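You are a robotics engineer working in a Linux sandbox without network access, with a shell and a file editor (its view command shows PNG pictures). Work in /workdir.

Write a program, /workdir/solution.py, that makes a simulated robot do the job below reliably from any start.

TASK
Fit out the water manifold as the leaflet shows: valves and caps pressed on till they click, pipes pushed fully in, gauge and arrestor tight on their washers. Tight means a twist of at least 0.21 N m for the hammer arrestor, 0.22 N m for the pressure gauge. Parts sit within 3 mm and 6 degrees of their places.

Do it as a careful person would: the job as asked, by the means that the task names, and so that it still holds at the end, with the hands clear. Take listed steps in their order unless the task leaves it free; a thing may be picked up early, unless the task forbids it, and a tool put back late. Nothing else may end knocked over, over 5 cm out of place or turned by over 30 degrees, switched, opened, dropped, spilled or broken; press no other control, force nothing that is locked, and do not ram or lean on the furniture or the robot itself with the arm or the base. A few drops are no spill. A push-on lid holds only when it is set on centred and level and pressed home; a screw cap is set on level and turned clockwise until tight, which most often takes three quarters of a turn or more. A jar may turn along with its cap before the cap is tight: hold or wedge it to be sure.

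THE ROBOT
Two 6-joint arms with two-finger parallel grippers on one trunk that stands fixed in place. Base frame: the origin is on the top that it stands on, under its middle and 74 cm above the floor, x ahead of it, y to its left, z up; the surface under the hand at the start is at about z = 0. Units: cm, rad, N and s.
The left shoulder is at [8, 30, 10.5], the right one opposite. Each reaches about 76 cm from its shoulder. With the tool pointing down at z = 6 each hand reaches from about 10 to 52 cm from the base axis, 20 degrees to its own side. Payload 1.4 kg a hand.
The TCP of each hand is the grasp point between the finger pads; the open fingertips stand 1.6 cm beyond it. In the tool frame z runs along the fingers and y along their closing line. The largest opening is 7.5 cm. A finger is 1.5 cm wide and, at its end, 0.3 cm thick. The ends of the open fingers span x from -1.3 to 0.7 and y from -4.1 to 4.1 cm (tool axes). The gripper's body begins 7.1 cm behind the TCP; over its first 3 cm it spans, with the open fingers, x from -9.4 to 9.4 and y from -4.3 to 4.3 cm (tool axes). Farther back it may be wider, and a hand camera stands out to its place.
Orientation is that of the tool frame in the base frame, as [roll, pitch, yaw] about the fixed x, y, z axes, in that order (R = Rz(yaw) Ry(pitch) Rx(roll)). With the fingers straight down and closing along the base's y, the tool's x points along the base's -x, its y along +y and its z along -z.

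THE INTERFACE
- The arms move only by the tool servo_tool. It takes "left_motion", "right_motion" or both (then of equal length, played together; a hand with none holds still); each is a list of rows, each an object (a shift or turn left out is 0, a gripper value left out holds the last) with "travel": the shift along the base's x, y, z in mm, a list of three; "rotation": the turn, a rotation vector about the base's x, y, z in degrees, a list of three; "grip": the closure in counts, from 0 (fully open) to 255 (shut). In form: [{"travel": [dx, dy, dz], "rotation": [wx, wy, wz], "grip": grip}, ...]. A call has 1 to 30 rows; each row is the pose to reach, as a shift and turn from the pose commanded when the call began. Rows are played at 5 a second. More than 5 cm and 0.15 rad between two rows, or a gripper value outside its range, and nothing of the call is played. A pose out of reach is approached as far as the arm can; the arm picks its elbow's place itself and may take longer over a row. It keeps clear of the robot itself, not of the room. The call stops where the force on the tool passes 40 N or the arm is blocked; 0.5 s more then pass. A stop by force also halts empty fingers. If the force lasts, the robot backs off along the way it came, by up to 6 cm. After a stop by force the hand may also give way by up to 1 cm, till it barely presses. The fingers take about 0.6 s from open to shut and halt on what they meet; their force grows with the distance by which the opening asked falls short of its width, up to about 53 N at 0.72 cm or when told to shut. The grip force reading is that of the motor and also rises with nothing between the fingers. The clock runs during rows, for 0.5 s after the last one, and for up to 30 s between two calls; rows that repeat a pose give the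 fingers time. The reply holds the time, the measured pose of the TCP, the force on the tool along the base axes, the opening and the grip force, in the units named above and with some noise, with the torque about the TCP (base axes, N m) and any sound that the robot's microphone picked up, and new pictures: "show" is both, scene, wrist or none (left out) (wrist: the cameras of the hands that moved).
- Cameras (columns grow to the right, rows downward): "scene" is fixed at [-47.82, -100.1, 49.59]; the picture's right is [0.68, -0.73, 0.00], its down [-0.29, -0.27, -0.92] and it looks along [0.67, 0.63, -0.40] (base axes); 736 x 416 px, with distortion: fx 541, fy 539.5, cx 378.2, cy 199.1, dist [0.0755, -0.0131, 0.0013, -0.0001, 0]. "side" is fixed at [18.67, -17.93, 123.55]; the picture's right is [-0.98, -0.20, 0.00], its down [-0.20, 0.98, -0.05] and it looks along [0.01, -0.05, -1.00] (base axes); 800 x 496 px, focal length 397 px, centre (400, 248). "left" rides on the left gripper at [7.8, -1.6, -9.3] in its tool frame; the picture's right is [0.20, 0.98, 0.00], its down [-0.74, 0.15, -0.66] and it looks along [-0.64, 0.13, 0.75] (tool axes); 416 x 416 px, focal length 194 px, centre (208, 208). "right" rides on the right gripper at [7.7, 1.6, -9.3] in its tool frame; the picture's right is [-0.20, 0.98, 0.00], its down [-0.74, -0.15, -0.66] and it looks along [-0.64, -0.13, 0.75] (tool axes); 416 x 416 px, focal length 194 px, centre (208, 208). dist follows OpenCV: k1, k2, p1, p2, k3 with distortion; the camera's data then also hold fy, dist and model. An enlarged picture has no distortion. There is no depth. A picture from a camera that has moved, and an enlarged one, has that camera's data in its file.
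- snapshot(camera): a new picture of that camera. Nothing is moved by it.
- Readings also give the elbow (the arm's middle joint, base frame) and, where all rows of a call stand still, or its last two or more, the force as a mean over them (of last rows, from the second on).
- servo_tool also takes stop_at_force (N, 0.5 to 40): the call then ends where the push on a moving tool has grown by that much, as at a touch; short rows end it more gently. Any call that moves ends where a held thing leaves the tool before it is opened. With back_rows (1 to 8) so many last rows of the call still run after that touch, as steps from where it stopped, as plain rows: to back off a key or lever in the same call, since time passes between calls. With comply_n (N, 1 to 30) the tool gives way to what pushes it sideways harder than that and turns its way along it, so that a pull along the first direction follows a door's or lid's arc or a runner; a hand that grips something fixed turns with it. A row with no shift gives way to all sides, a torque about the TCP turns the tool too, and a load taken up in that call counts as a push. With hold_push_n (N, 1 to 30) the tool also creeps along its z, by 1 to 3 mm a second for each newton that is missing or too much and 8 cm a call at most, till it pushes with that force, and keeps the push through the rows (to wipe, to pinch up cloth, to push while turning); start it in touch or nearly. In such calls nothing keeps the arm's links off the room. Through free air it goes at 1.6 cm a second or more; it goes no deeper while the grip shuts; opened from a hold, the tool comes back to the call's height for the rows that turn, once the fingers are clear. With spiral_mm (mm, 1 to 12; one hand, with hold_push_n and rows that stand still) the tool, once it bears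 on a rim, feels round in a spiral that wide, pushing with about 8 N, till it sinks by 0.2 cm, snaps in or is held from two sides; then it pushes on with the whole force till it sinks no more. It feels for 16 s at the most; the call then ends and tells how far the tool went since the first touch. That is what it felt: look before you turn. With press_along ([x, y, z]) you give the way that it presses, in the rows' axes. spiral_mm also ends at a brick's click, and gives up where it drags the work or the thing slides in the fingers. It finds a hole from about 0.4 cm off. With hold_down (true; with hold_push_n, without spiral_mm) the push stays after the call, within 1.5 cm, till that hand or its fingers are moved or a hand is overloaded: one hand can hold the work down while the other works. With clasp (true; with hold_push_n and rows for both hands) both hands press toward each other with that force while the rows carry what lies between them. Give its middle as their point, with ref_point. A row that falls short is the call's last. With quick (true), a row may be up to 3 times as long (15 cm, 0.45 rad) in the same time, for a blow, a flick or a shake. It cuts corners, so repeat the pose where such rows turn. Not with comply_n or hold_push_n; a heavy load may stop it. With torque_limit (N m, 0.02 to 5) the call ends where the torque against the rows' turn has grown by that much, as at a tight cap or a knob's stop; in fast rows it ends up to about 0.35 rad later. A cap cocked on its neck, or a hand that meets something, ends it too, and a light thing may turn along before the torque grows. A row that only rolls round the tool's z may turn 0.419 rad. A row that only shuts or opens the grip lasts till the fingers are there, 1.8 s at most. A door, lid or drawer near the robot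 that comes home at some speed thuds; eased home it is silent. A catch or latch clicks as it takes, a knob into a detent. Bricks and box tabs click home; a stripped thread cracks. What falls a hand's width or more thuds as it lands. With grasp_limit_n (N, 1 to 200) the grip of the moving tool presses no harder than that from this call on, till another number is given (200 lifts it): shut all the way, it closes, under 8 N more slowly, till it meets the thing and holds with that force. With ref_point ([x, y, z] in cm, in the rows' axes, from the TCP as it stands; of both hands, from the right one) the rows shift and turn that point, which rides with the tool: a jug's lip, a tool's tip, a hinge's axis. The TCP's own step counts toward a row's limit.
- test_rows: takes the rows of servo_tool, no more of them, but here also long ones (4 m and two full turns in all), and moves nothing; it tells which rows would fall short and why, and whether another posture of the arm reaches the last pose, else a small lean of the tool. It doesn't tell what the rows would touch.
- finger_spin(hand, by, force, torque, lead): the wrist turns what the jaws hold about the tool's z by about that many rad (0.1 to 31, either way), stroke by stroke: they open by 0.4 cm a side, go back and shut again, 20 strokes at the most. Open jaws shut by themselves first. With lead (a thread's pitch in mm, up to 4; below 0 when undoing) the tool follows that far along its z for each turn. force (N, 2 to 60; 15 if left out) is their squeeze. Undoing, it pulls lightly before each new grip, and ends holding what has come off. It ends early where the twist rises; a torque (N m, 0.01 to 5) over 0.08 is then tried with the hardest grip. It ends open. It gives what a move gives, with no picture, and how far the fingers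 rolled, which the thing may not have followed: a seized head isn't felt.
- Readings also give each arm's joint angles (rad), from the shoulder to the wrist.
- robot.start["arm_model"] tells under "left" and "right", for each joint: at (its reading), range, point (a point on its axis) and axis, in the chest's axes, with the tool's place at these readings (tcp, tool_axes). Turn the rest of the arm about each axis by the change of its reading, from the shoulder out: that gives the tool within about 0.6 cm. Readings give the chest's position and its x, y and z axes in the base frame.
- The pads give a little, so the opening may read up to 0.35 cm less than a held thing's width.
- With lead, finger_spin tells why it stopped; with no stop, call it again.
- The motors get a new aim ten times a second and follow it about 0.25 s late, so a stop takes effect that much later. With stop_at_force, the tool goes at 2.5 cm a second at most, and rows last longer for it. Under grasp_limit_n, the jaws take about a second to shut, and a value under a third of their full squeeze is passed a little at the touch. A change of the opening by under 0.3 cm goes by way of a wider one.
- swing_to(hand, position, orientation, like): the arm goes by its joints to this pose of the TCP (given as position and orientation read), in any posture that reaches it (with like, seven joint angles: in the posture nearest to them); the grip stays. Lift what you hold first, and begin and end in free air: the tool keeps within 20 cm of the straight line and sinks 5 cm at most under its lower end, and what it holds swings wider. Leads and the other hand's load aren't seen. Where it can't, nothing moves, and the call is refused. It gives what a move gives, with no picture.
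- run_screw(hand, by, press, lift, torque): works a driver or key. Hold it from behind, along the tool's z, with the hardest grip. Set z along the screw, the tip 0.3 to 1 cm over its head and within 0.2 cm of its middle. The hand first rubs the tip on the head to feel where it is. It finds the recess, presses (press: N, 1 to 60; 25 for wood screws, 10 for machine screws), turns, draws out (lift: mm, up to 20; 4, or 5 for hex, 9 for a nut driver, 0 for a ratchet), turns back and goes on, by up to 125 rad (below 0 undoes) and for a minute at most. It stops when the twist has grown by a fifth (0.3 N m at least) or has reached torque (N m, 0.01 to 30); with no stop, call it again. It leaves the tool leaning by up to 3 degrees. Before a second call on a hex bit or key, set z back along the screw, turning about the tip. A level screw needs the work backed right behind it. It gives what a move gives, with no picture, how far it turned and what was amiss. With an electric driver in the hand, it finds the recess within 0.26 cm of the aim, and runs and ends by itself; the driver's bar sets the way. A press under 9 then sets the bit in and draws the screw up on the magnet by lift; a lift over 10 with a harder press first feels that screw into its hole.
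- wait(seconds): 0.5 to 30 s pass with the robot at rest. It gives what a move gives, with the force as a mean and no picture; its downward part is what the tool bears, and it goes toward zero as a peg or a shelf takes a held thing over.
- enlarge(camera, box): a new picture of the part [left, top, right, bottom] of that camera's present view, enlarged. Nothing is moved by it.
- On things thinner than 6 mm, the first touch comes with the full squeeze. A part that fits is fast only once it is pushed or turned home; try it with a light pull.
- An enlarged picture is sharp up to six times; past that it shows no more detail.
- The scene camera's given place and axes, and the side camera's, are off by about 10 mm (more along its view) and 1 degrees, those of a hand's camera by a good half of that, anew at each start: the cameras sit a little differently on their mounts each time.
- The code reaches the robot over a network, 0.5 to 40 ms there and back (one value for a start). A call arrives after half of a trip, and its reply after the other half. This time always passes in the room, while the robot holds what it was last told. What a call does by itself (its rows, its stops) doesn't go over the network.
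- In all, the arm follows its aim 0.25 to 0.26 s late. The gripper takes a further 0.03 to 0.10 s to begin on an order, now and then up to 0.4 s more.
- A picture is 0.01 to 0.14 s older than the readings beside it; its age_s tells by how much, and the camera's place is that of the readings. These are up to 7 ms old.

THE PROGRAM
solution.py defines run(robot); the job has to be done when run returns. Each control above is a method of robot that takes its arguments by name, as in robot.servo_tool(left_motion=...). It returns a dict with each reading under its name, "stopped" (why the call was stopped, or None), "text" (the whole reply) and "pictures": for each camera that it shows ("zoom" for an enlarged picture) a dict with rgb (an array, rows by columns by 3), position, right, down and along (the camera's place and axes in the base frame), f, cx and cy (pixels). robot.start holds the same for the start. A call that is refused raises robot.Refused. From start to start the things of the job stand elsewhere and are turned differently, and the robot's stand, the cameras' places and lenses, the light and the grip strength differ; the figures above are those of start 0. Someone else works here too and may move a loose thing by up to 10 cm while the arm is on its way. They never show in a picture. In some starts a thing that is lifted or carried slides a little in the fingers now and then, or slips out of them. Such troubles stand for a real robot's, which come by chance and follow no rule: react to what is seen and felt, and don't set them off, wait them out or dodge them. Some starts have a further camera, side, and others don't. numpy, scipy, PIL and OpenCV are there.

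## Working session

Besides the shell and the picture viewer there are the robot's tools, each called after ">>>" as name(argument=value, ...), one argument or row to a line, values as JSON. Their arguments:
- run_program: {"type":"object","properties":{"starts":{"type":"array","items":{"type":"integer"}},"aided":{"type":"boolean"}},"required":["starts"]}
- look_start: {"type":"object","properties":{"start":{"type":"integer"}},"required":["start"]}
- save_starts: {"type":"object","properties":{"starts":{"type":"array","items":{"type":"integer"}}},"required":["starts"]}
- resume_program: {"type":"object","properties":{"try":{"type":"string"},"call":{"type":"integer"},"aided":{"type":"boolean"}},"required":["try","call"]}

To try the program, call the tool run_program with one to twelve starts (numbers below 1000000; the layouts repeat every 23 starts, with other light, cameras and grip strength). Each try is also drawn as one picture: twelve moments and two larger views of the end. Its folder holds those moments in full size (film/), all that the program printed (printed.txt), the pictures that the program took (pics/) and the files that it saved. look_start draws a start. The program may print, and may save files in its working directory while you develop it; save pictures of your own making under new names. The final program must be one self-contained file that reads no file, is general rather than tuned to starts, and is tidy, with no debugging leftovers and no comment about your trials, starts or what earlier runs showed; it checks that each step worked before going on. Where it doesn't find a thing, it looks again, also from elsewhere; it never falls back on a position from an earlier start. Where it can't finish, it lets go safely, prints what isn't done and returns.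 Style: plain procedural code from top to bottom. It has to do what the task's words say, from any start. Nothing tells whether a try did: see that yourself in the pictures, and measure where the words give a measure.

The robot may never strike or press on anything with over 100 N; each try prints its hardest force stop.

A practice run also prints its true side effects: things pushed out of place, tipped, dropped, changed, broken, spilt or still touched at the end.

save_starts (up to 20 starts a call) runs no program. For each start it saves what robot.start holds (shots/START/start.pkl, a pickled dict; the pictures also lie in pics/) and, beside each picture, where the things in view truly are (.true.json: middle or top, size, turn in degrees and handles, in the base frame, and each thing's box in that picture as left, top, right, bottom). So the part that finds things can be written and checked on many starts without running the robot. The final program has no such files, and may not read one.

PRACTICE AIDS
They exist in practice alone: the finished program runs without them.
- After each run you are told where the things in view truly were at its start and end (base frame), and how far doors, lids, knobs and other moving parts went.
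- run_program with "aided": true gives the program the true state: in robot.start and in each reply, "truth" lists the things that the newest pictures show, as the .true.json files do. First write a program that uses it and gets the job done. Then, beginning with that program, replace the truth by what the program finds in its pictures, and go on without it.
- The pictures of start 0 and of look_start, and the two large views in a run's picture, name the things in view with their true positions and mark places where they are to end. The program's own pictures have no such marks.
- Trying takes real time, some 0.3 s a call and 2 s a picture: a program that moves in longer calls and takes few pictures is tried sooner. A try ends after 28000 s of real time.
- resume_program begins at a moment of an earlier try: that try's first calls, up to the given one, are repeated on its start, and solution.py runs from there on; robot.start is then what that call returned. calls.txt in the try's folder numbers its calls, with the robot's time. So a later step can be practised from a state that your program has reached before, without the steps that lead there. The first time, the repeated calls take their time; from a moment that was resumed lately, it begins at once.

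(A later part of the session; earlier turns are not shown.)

View /workdir/v/side0.png

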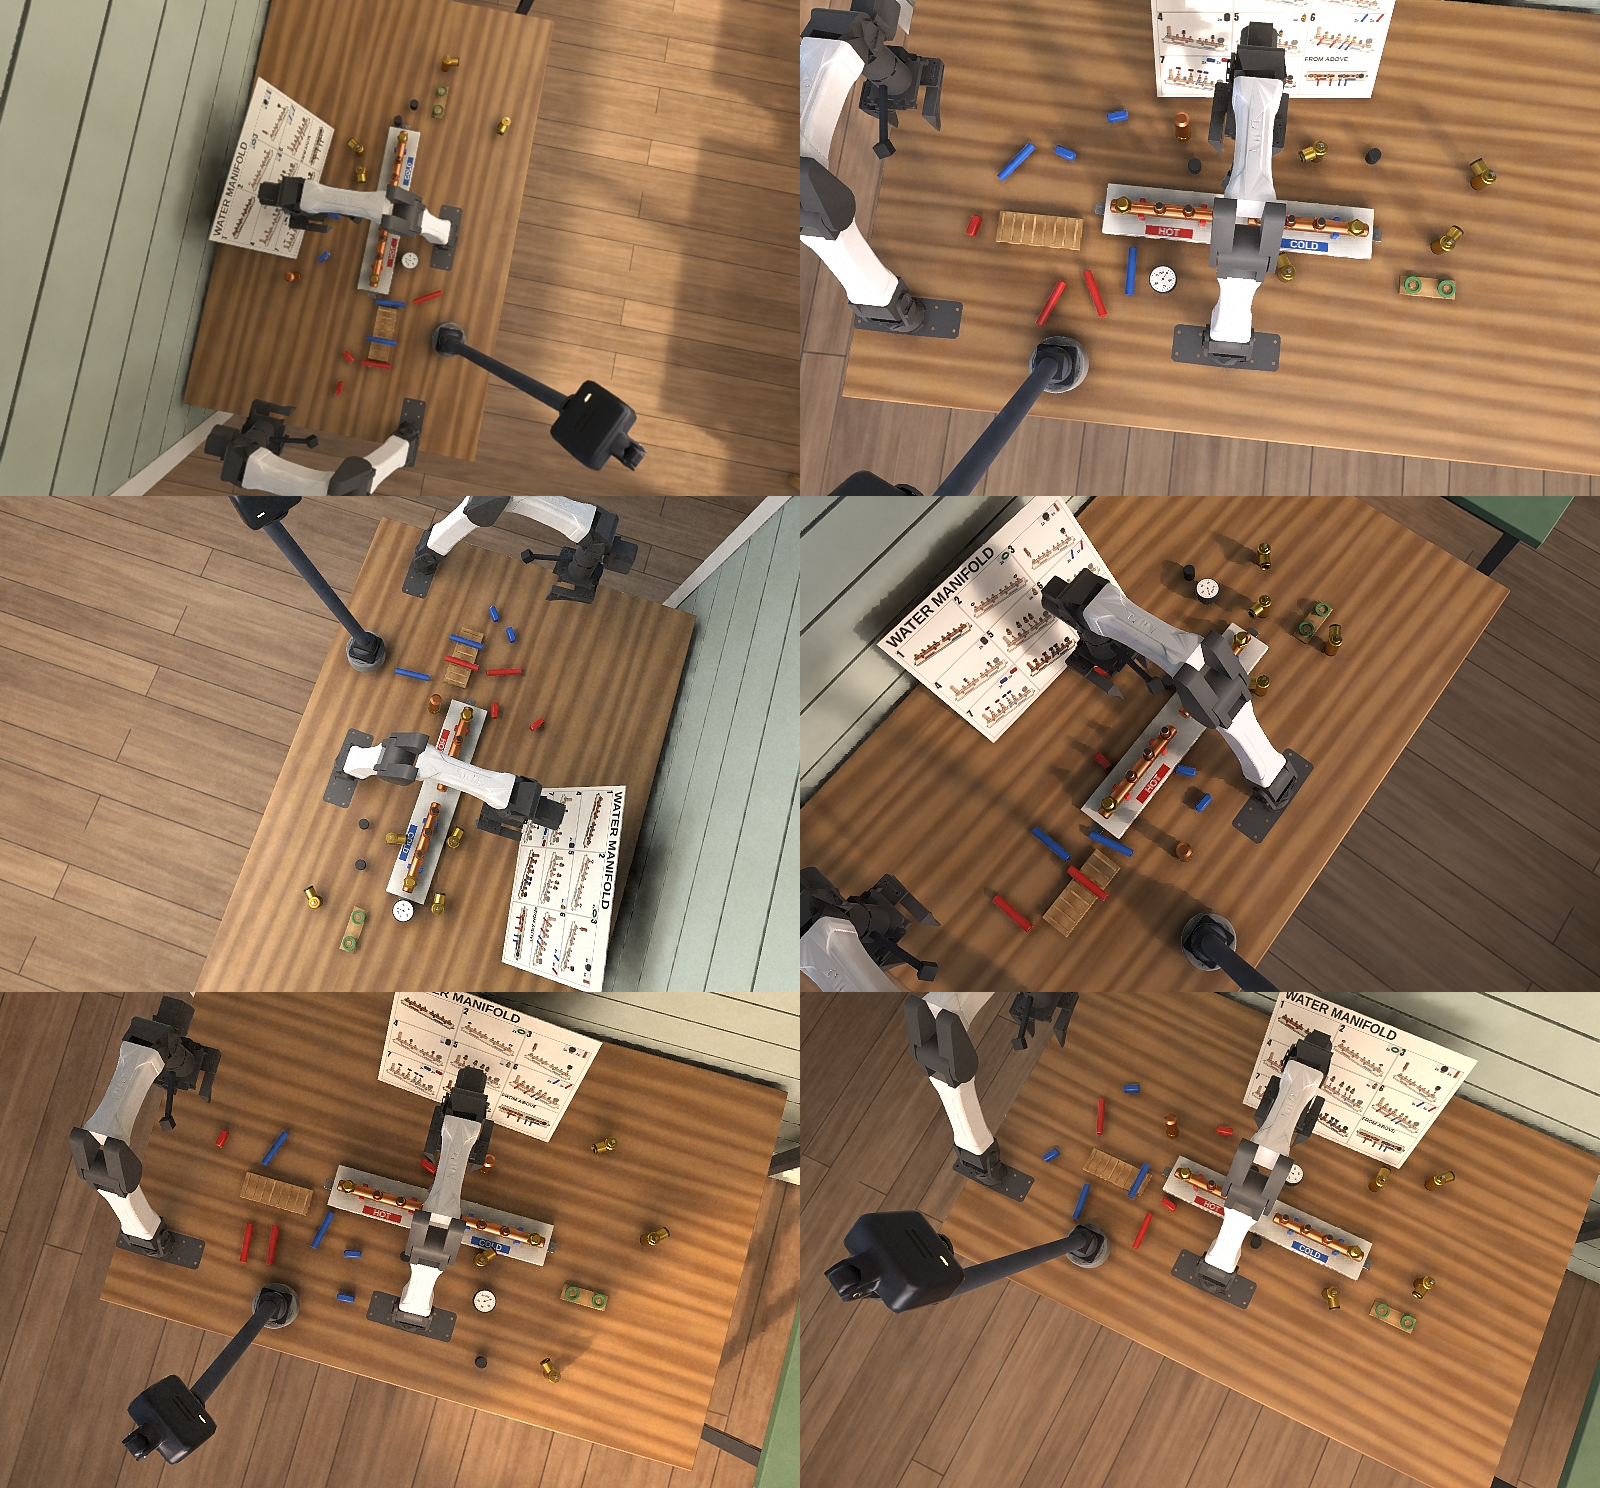

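View /workdir/v/scene0.png

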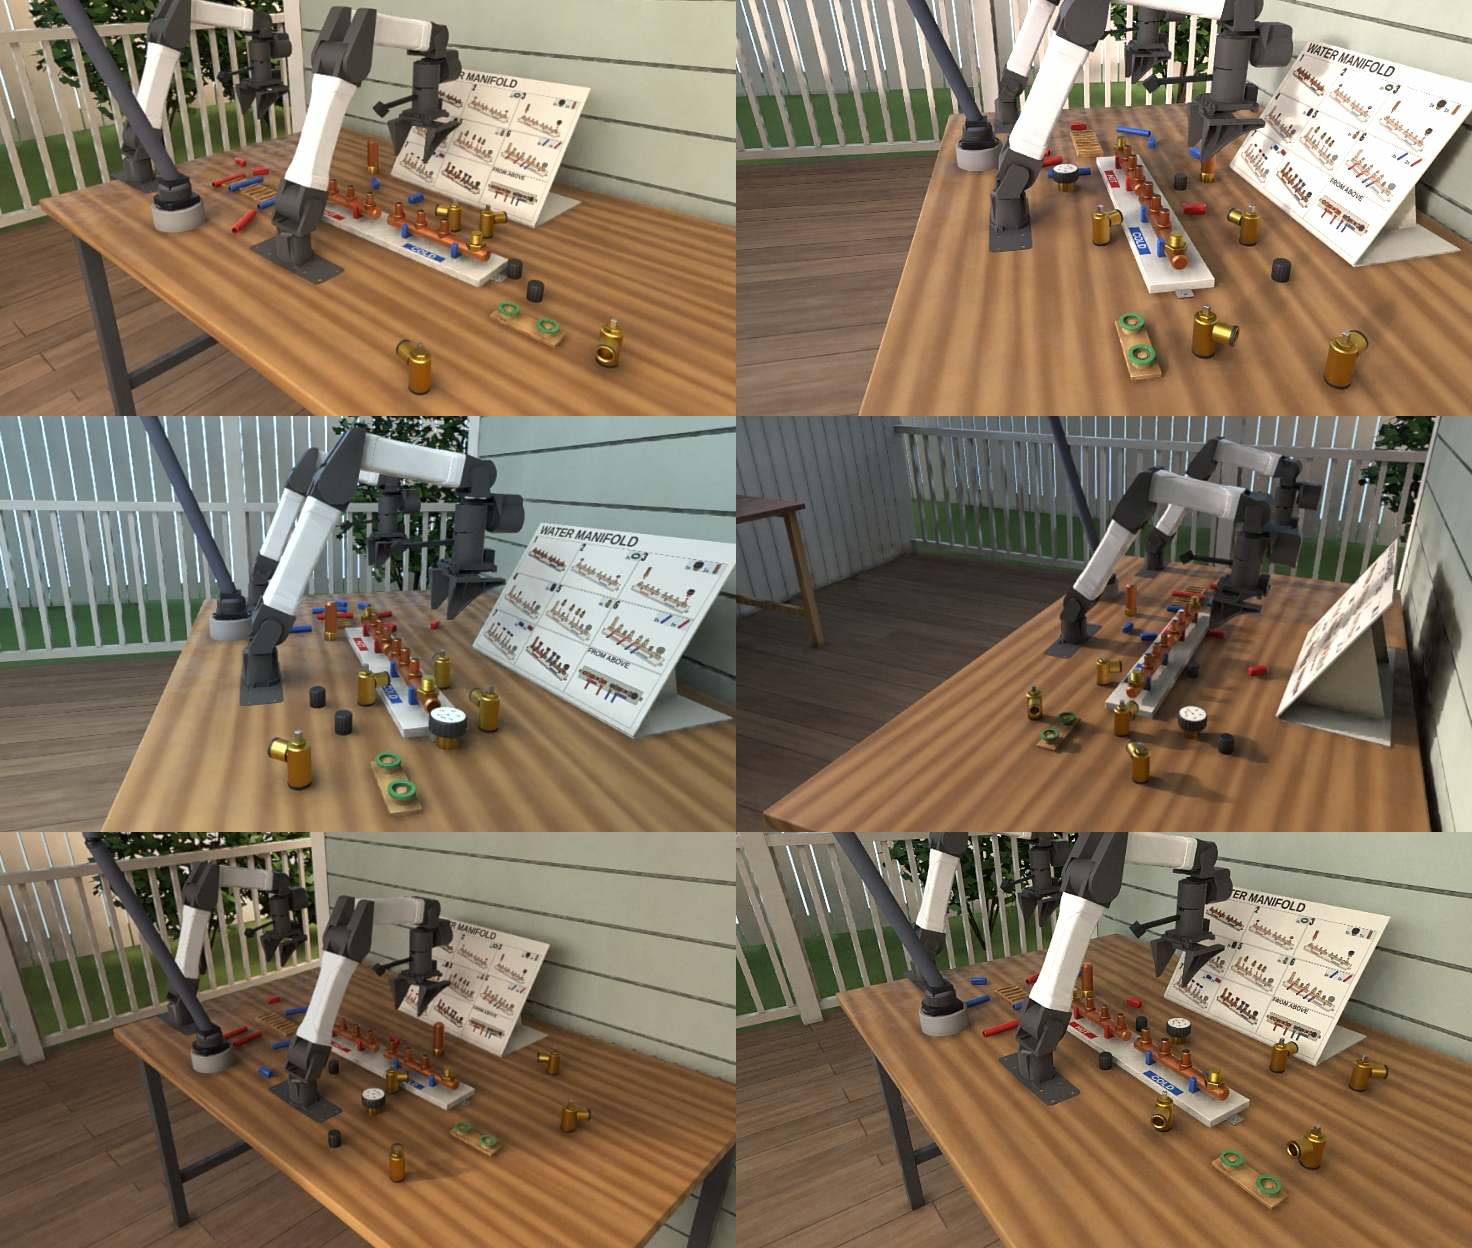

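View /workdir/v/side1.png

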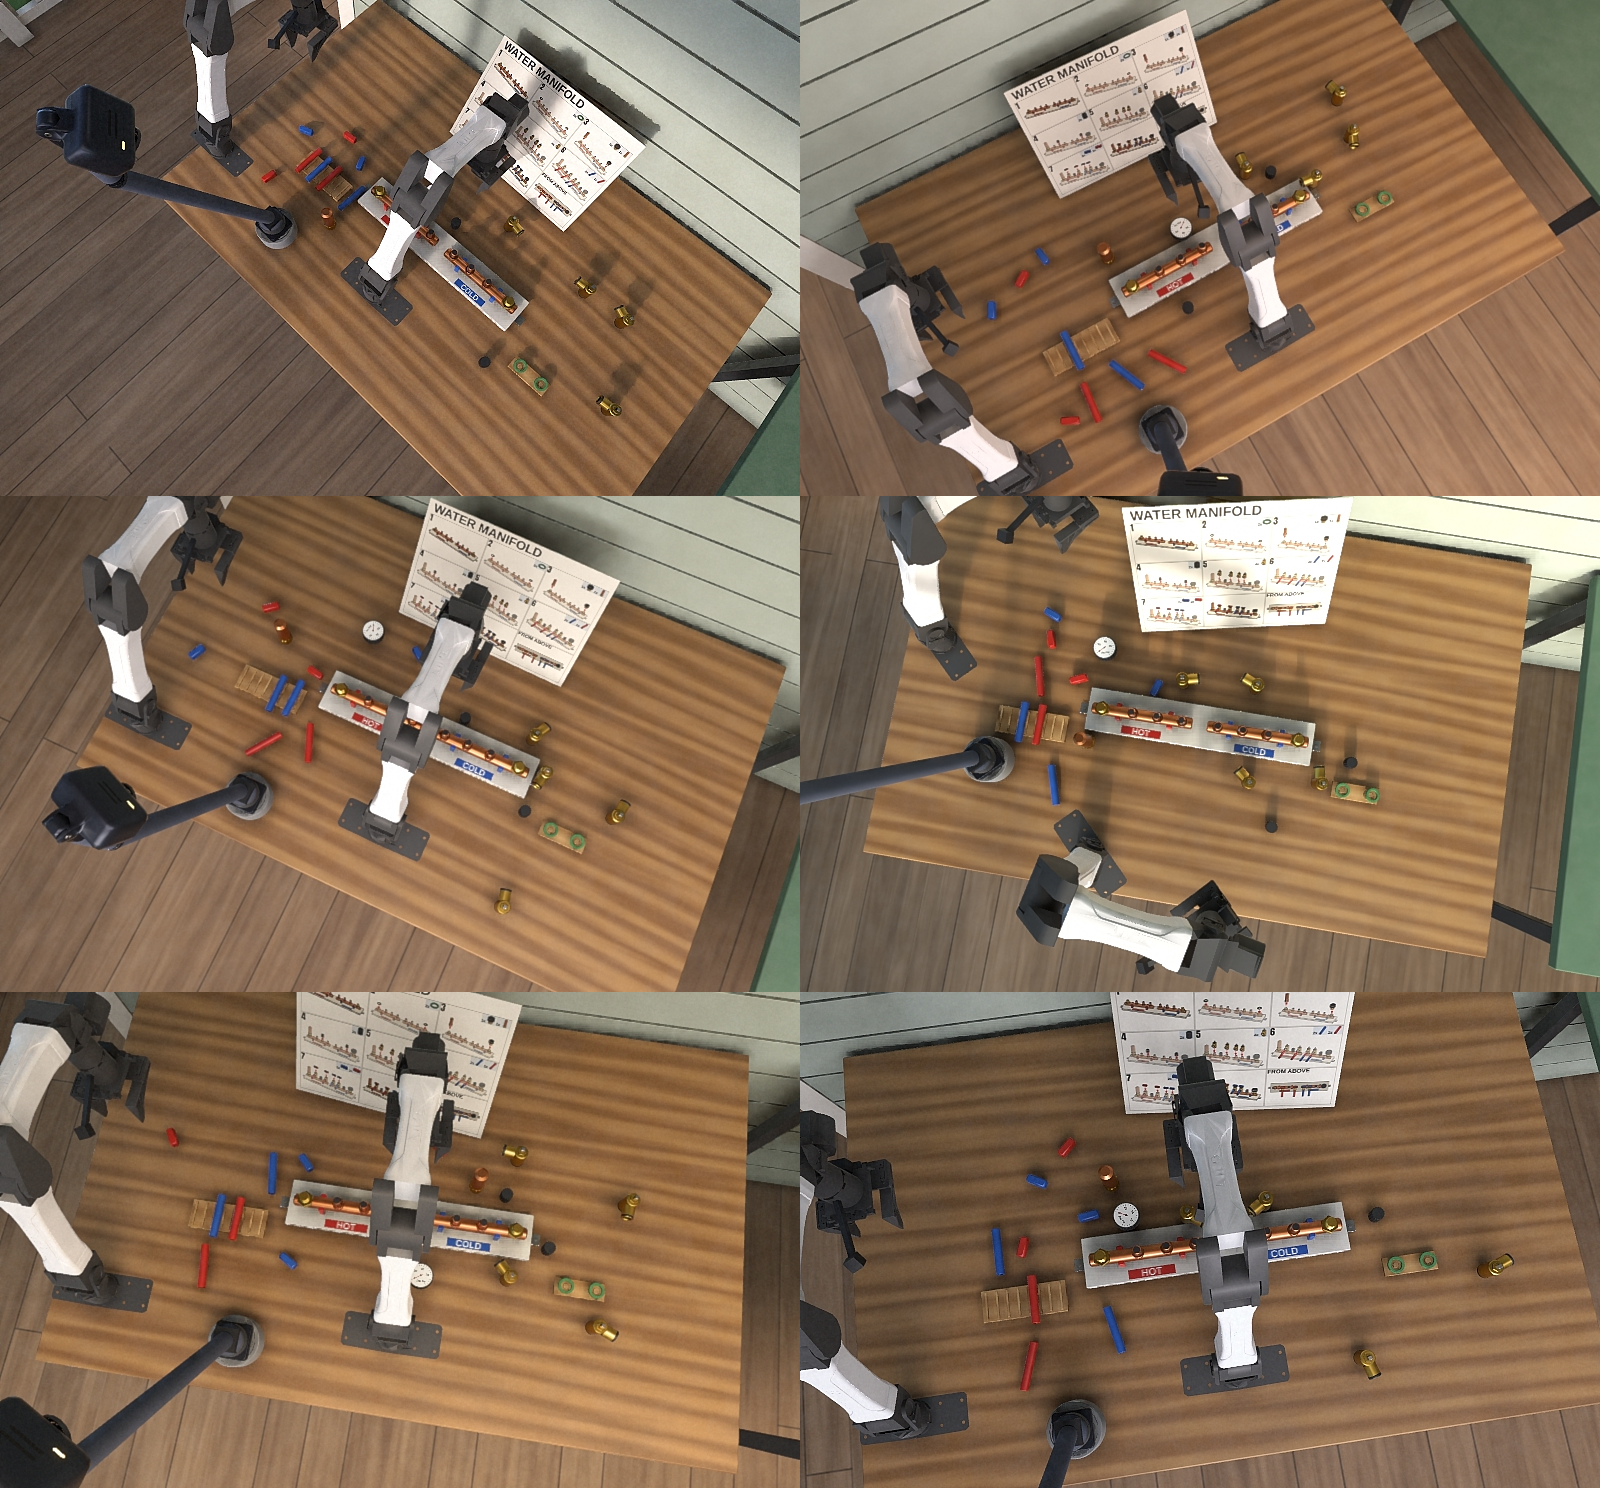

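View /workdir/v/side2.png

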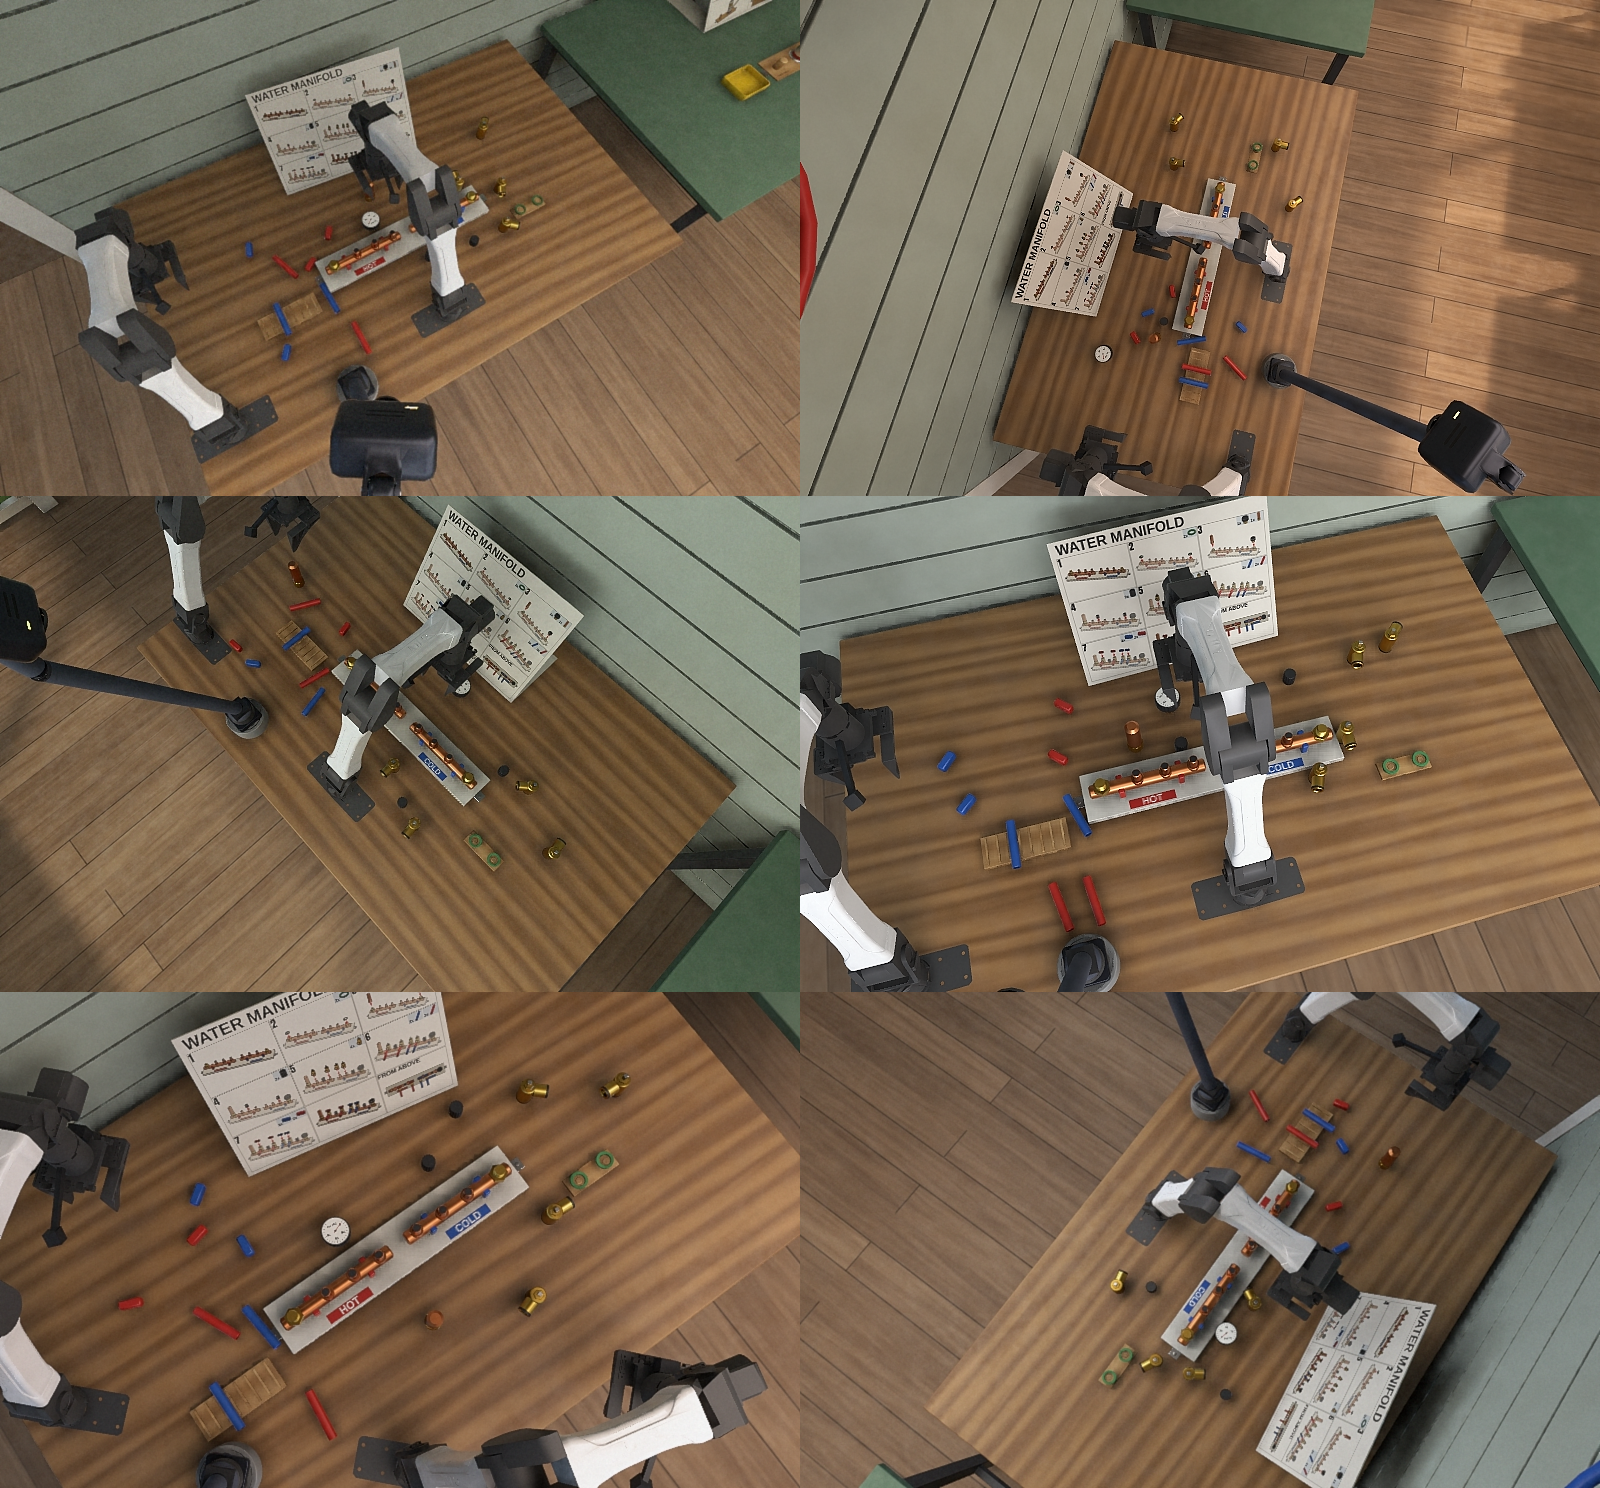

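View /workdir/v/side3.png

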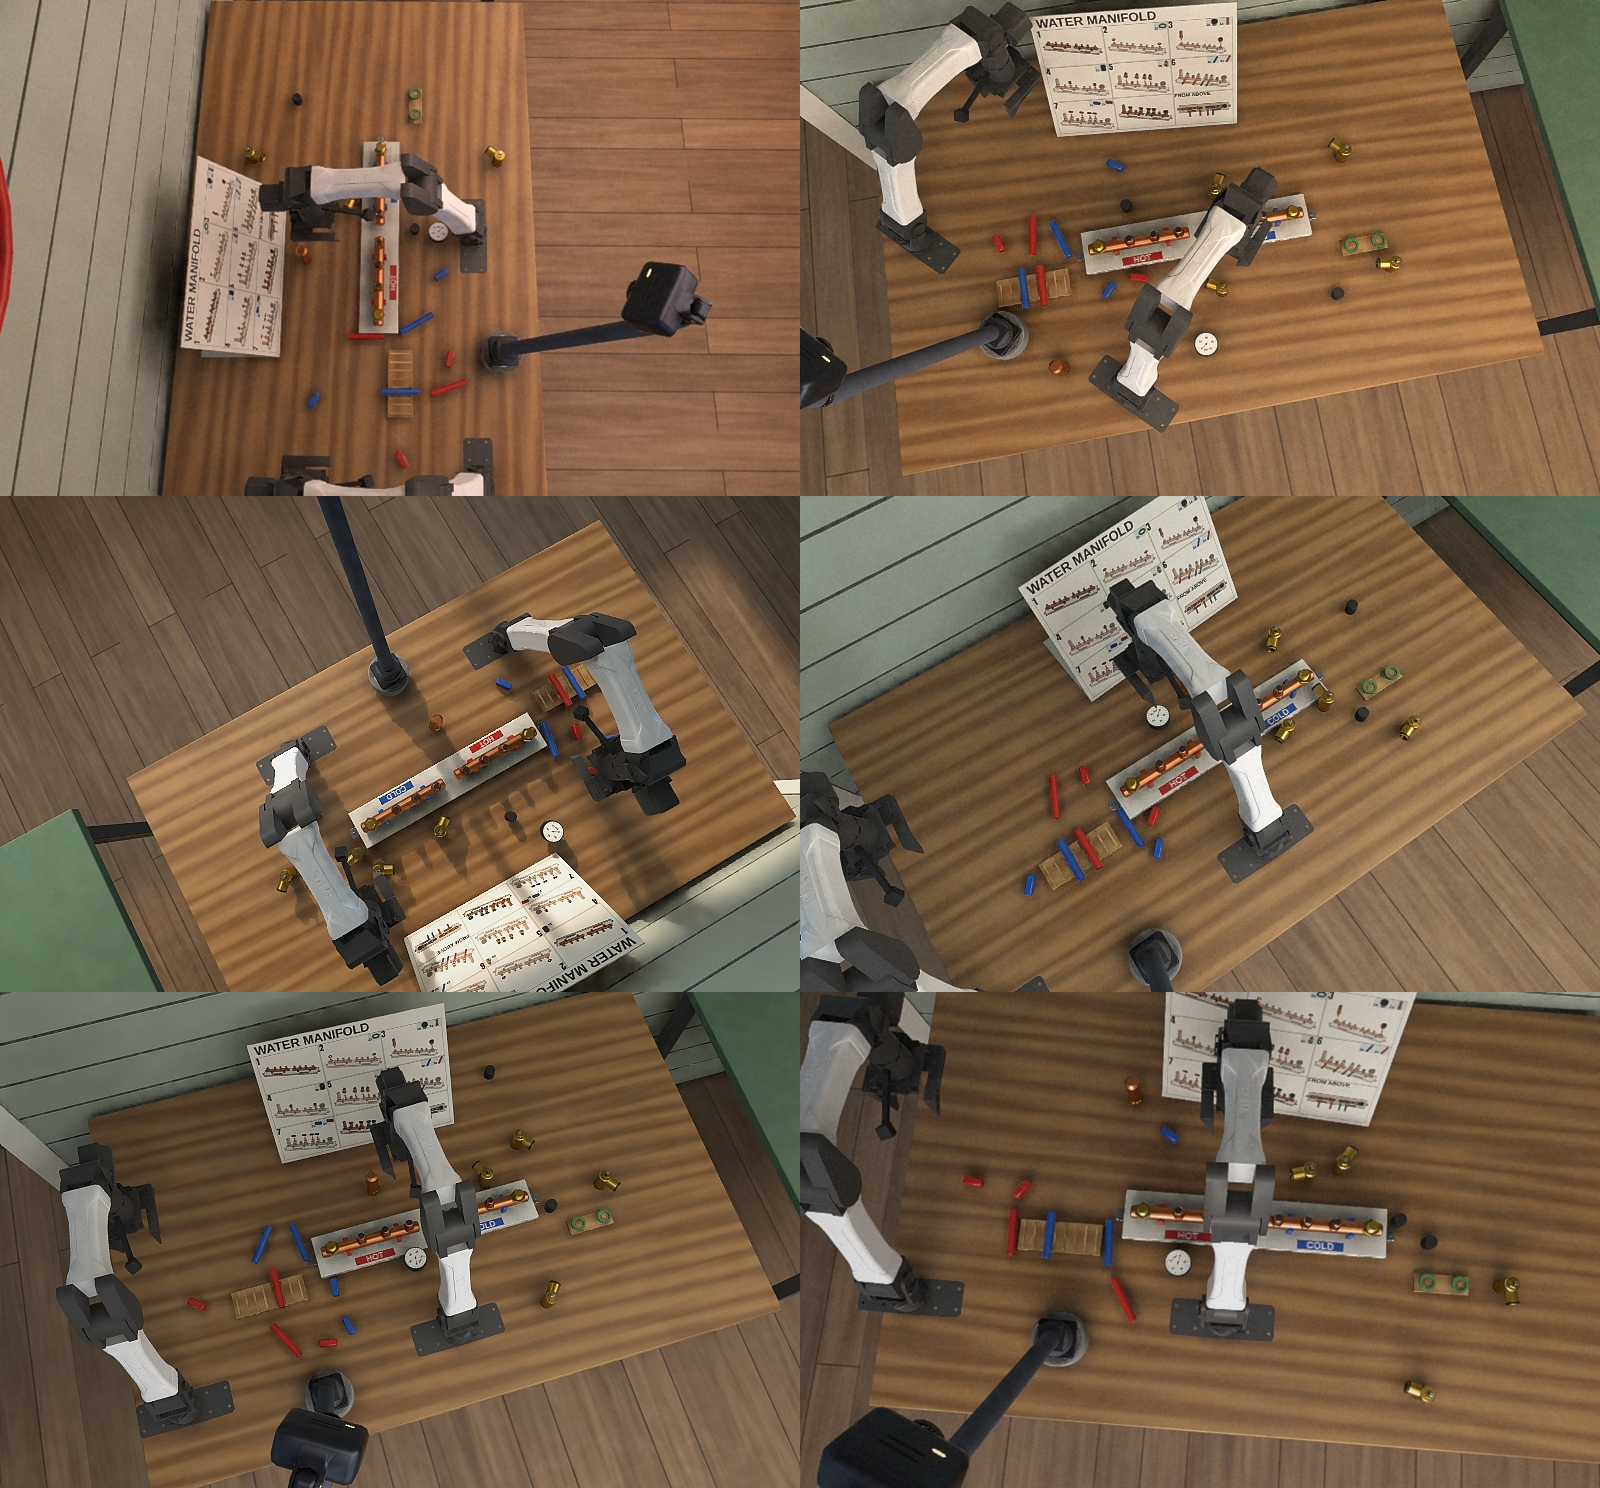

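```bash
cd /workdir; cat > solution.py <<'E'
import pickle, time, os, sys
def run(robot):
    print(robot.start.get('truth'))
    print(dir(robot), os.getcwd(), sys.version)
    out=[]
    for box in ([320,0,440,75],[435,0,555,75],[325,60,445,140],[430,60,550,140],[270,170,410,270],[400,190,600,320],[180,100,330,260]):
        t=time.time()
        r=robot.enlarge(camera='side',box=box)
        print(time.time()-t, r['text'], {k:(v if k!='rgb' else v.shape) for k,v in r['pictures']['zoom'].items()})
        out.append(r)
    print(r.keys())
    pickle.dump(out,open('out.pkl','wb'))
E
```

```text
(no output)
```

>>> run_program(
  starts=[9],
  aided=true,
)

```text
start 9: the program ran to its end; ended at 0 s after 7 calls; force stops 0; side effects: none; picture: runs/004_start9/film.png
truly, at the start (base frame, cm): red tee handle middle [26.5, 3.6, 0.9], turned 159.0 degrees; red pipe middle [19.5, 9.4, 0.8], turned -30.0 degrees; red tee handle middle [26.6, 14.9, 0.9], turned 60.0 degrees; red pipe middle [13.4, 0.0, 1.8], turned -45.0 degrees; blue tee handle middle [39.5, -8.4, 0.9], turned -154.0 degrees; blue pipe middle [10.6, 2.8, 1.8], turned -45.0 degrees; blue tee handle middle [30.1, 19.5, 0.9], turned -68.0 degrees; blue pipe middle [8.2, -12.8, 0.8], turned -27.0 degrees; fiber washer middle [59.7, -51.2, 1.8], turned -45.0 degrees; fiber washer middle [64.4, -55.9, 1.7], turned -45.0 degrees; stop valve middle [43.7, -36.4, 3.4], turned -175.0 degrees; stop valve middle [56.9, -45.8, 3.4], turned 150.0 degrees; stop valve middle [46.2, -11.5, 3.4], turned 59.0 degrees; stop valve middle [57.4, -20.4, 3.4], turned -157.0 degrees; blanking cap middle [42.2, -48.5, 1.4], turned -87.0 degrees; blanking cap middle [64.9, -47.4, 1.4], turned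 -40.0 degrees
truly, at the end (base frame, cm): red tee handle middle [26.5, 3.6, 0.9], turned 159.0 degrees; red pipe middle [19.5, 9.4, 0.8], turned -30.0 degrees; red tee handle middle [26.6, 14.9, 0.9], turned 60.0 degrees; red pipe middle [13.4, 0.0, 1.8], turned -45.0 degrees; blue tee handle middle [39.5, -8.4, 0.9], turned -154.0 degrees; blue pipe middle [10.6, 2.8, 1.8], turned -45.0 degrees; blue tee handle middle [30.1, 19.5, 0.9], turned -68.0 degrees; blue pipe middle [8.2, -12.8, 0.8], turned -27.0 degrees; fiber washer middle [59.7, -51.2, 1.8], turned -45.0 degrees; fiber washer middle [64.4, -55.9, 1.7], turned -45.0 degrees; stop valve middle [43.7, -36.4, 3.4], turned -175.0 degrees; stop valve middle [56.9, -45.8, 3.4], turned 150.0 degrees; stop valve middle [46.2, -11.5, 3.4], turned 59.0 degrees; stop valve middle [57.4, -20.4, 3.4], turned -157.0 degrees; blanking cap middle [42.2, -48.5, 1.4], turned -87.0 degrees; blanking cap middle [64.9, -47.4, 1.4], turned -40.0 degrees
_', '__subclasshook__', '__weakref__', '_answer', '_n', 'start'] /workdir/runs/004_start9 3.13.15 (main, Aug  5 2026, 12:25:43) [GCC 15.3.0]
1.2287745475769043 6.61 times; it has an f, cx and cy of its own {'position': array([ 35.81, -32.16, 117.05]), 'right': array([ 0.811 , -0.5851,  0.    ]), 'down': array([-0.5828, -0.8079, -0.0872]), 'along': array([ 0.051 ,  0.0707, -0.9962]), 'f': 3414.8, 'cx': 532.3, 'cy': 1640.1, 'age_s': 0.034, 'rgb': (496, 800, 3)}
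0.6175875663757324 6.61 times; it has an f, cx and cy of its own {'position': array([ 35.81, -32.16, 117.05]), 'right': array([ 0.811 , -0.5851,  0.    ]), 'down': array([-0.5828, -0.8079, -0.0872]), 'along': array([ 0.051 ,  0.0707, -0.9962]), 'f': 3414.8, 'cx': -228.3, 'cy': 1640.1, 'age_s': 0.044, 'rgb': (496, 800, 3)}
0.5947964191436768 6.20 times; it has an f, cx and cy of its own {'position': array([ 35.81, -32.16, 117.05]), 'right': array([ 0.811 , -0.5851,  0.    ]), 'down': array([-0.5828, -0.8079, -0.0872]), 'along': array([ 0.051 ,  0.0707, -0.9962]), 'f': 3201.4, 'cx': 493.0, 'cy': 1165.6, 'age_s': 0.021, 'rgb': (496, 800, 3)}
0.6164426803588867 6.20 times; it has an f, cx and cy of its own {'position': array([ 35.81, -32.16, 117.05]), 'right': array([ 0.811 , -0.5851,  0.    ]), 'down': array([-0.5828, -0.8079, -0.0872]), 'along': array([ 0.051 ,  0.0707, -0.9962]), 'f': 3201.4, 'cx': -158.0, 'cy': 1165.6, 'age_s': 0.031, 'rgb': (496, 800, 3)}
0.769855260848999 4.96 times; it has an f, cx and cy of its own {'position': array([ 35.81, -32.16, 117.05]), 'right': array([ 0.811 , -0.5851,  0.    ]), 'down': array([-0.5828, -0.8079, -0.0872]), 'along': array([ 0.051 ,  0.0707, -0.9962]), 'f': 2561.1, 'cx': 697.6, 'cy': 386.9, 'age_s': 0.041, 'rgb': (496, 800, 3)}
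0.8168377876281738 3.82 times; it has an f, cx and cy of its own {'position': array([ 35.81, -32.16, 117.05]), 'right': array([ 0.811 , -0.5851,  0.    ]), 'down': array([-0.5828, -0.8079, -0.0872]), 'along': array([ 0.051 ,  0.0707, -0.9962]), 'f': 1970.1, 'cx': 18.5, 'cy': 221.3, 'age_s': 0.028, 'rgb': (496, 800, 3)}
0.8219075202941895 3.10 times; it has an f, cx and cy of its own {'position': array([ 35.81, -32.16, 117.05]), 'right': array([ 0.811 , -0.5851,  0.    ]), 'down': array([-0.5828, -0.8079, -0.0872]), 'along': array([ 0.051 ,  0.0707, -0.9962]), 'f': 1600.7, 'cx': 849.5, 'cy': 458.8, 'age_s': 0.038, 'rgb': (496, 800, 3)}
dict_keys(['stopped', 'text', '3.10 times; it has an f, cx and cy of its own', 'truth', 'pictures'])
```

```bash
cd /workdir; ls -R runs/004_start9; head -c 3500 runs/004_start9/printed.txt; cat runs/004_start9/calls.txt; python3 -c "
import pickle, numpy as np
from PIL import Image
o=pickle.load(open('runs/004_start9/out.pkl','rb'))
i=[r['pictures']['zoom']['rgb'] for r in o]
Image.fromarray(np.vstack([np.hstack(i[0:2]),np.hstack(i[2:4])])).save('v/a.png')
Image.fromarray(np.vstack([np.hstack(i[4:6]),np.hstack([i[6],i[6]*0])])).save('v/b.png')
"
```

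```text
runs/004_start9:
calls.txt
film
film.png
out.pkl
pics
printed.txt
solution.py

runs/004_start9/film:
00_0s.png
01_0s.png
02_0s.png
03_0s.png
04_0s.png
05_0s.png
06_0s.png
07_0s.png
08_0s.png
09_0s.png
10_0s.png
11_0s.png

runs/004_start9/pics:
000_left.json
000_left.png
000_right.json
000_right.png
000_scene.json
000_scene.png
000_side.json
000_side.png
001_zoom.json
001_zoom.png
002_zoom.json
002_zoom.png
003_zoom.json
003_zoom.png
004_zoom.json
004_zoom.png
005_zoom.json
005_zoom.png
006_zoom.json
006_zoom.png
007_zoom.json
007_zoom.png
[{'name': 'red tee handle', 'centre': [26.5, 3.6, 0.9], 'size': [4.0, 1.6, 1.8], 'yaw': 159.0, 'tilt': 0, 'foot_top_z': [0.0, 1.8]}, {'name': 'red pipe', 'centre': [19.5, 9.4, 0.8], 'size': [1.6, 1.6, 9.0], 'yaw': -30.0, 'tilt': 90, 'foot_top_z': [-0.2, 1.7]}, {'name': 'red tee handle', 'centre': [26.6, 14.9, 0.9], 'size': [4.0, 1.6, 1.8], 'yaw': 60.0, 'tilt': 0, 'foot_top_z': [0.0, 1.8]}, {'name': 'red pipe', 'centre': [13.4, 0.0, 1.8], 'size': [1.6, 1.6, 9.0], 'yaw': -45.0, 'tilt': 90, 'foot_top_z': [0.8, 2.7]}, {'name': 'blue tee handle', 'centre': [39.5, -8.4, 0.9], 'size': [4.0, 1.6, 1.8], 'yaw': -154.0, 'tilt': 0, 'foot_top_z': [0.0, 1.8]}, {'name': 'blue pipe', 'centre': [10.6, 2.8, 1.8], 'size': [1.6, 1.6, 9.0], 'yaw': -45.0, 'tilt': 90, 'foot_top_z': [0.8, 2.7]}, {'name': 'blue tee handle', 'centre': [30.1, 19.5, 0.9], 'size': [4.0, 1.6, 1.8], 'yaw': -68.0, 'tilt': 0, 'foot_top_z': [0.0, 1.8]}, {'name': 'blue pipe', 'centre': [8.2, -12.8, 0.8], 'size': [1.6, 1.6, 9.0], 'yaw': -27.0, 'tilt': 90, 'foot_top_z': [-0.2, 1.7]}, {'name': 'fiber washer', 'centre': [59.7, -51.2, 1.8], 'size': [3.2, 3.2, 0.5], 'yaw': -45.0, 'tilt': 0, 'foot_top_z': [1.5, 2.0]}, {'name': 'fiber washer', 'centre': [64.4, -55.9, 1.7], 'size': [3.2,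 3.2, 0.5], 'yaw': -45.0, 'tilt': 12, 'foot_top_z': [1.1, 2.3]}, {'name': 'stop valve', 'centre': [43.7, -36.4, 3.4], 'size': [2.8, 5.2, 6.8], 'yaw': -175.0, 'tilt': 0, 'foot_top_z': [0.0, 6.8]}, {'name': 'stop valve', 'centre': [56.9, -45.8, 3.4], 'size': [2.8, 5.2, 6.8], 'yaw': 150.0, 'tilt': 0, 'foot_top_z': [0.0, 6.8]}, {'name': 'stop valve', 'centre': [46.2, -11.5, 3.4], 'size': [2.8, 5.2, 6.8], 'yaw': 59.0, 'tilt': 0, 'foot_top_z': [0.0, 6.8]}, {'name': 'stop valve', 'centre': [57.4, -20.4, 3.4], 'size': [2.8, 5.2, 6.8], 'yaw': -157.0, 'tilt': 0, 'foot_top_z': [0.0, 6.8]}, {'name': 'blanking cap', 'centre': [42.2, -48.5, 1.4], 'size': [2.6, 2.6, 2.8], 'yaw': -87.0, 'tilt': 0, 'foot_top_z': [0.0, 2.8]}, {'name': 'blanking cap', 'centre': [64.9, -47.4, 1.4], 'size': [2.6, 2.6, 2.8], 'yaw': -40.0, 'tilt': 0, 'foot_top_z': [0.0, 2.8]}]
['Refused', '__class__', '__delattr__', '__dict__', '__dir__', '__doc__', '__eq__', '__firstlineno__', '__format__', '__ge__', '__getattr__', '__getattribute__', '__getstate__', '__gt__', '__hash__', '__init__', '__init_subclass__', '__le__', '__lt__', '__module__', '__ne__', '__new__', '__reduce__', '__reduce_ex__', '__repr__', '__setattr__', '__sizeof__', '__static_attributes__', '__str__', '__subclasshook__', '__weakref__', '_answer', '_n', 'start'] /workdir/runs/004_start9 3.13.15 (main, Aug  5 2026, 12:25:43) [GCC 15.3.0]
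1.2287745475769043 6.61 times; it has an f, cx and cy of its own {'position': array([ 35.81, -32.16, 117.05]), 'right': array([ 0.811 , -0.5851,  0.    ]), 'down': array([-0.5828, -0.8079, -0.0872]), 'along': array([ 0.051 ,  0.0707, -0.9962]), 'f': 3414.8, 'cx': 532.3, 'cy': 1640.1, 'age_s': 0.034, 'rgb': (496, 800, 3)}
0.6175875663757324 6.61 times; it has an f, cx and cy of its own {'position': array([ 35.81, -32.16, 117.05]), 'right': array([ 0.811 , -0.5851,  0.    ]), 'down': array([-0.5828, -0.8079, -0.0872]), 'along': array([ 0.051 ,  0.0707, -0.9962]), 'f': 3414.8, 'cx': -228.3, 'cy': 1640.1, 'age_s': 0.044, 'rgb': (496, 800, 3)}
0.5947964191436768 6.20 times; it has an f, cx and cy of its own {'position': array([ 35.81, -32.16, 117.05]), 'right': array([ 0.811 , -0.5851,  0.    ]), 'down': array([-0.5828, -0.8079, -0.0872]), 'along': array([ 0.051 1 0.0 s enlarge
2 0.1 s enlarge
3 0.1 s enlarge
4 0.1 s enlarge
5 0.1 s enlarge
6 0.1 s enlarge
7 0.1 s enlarge
```

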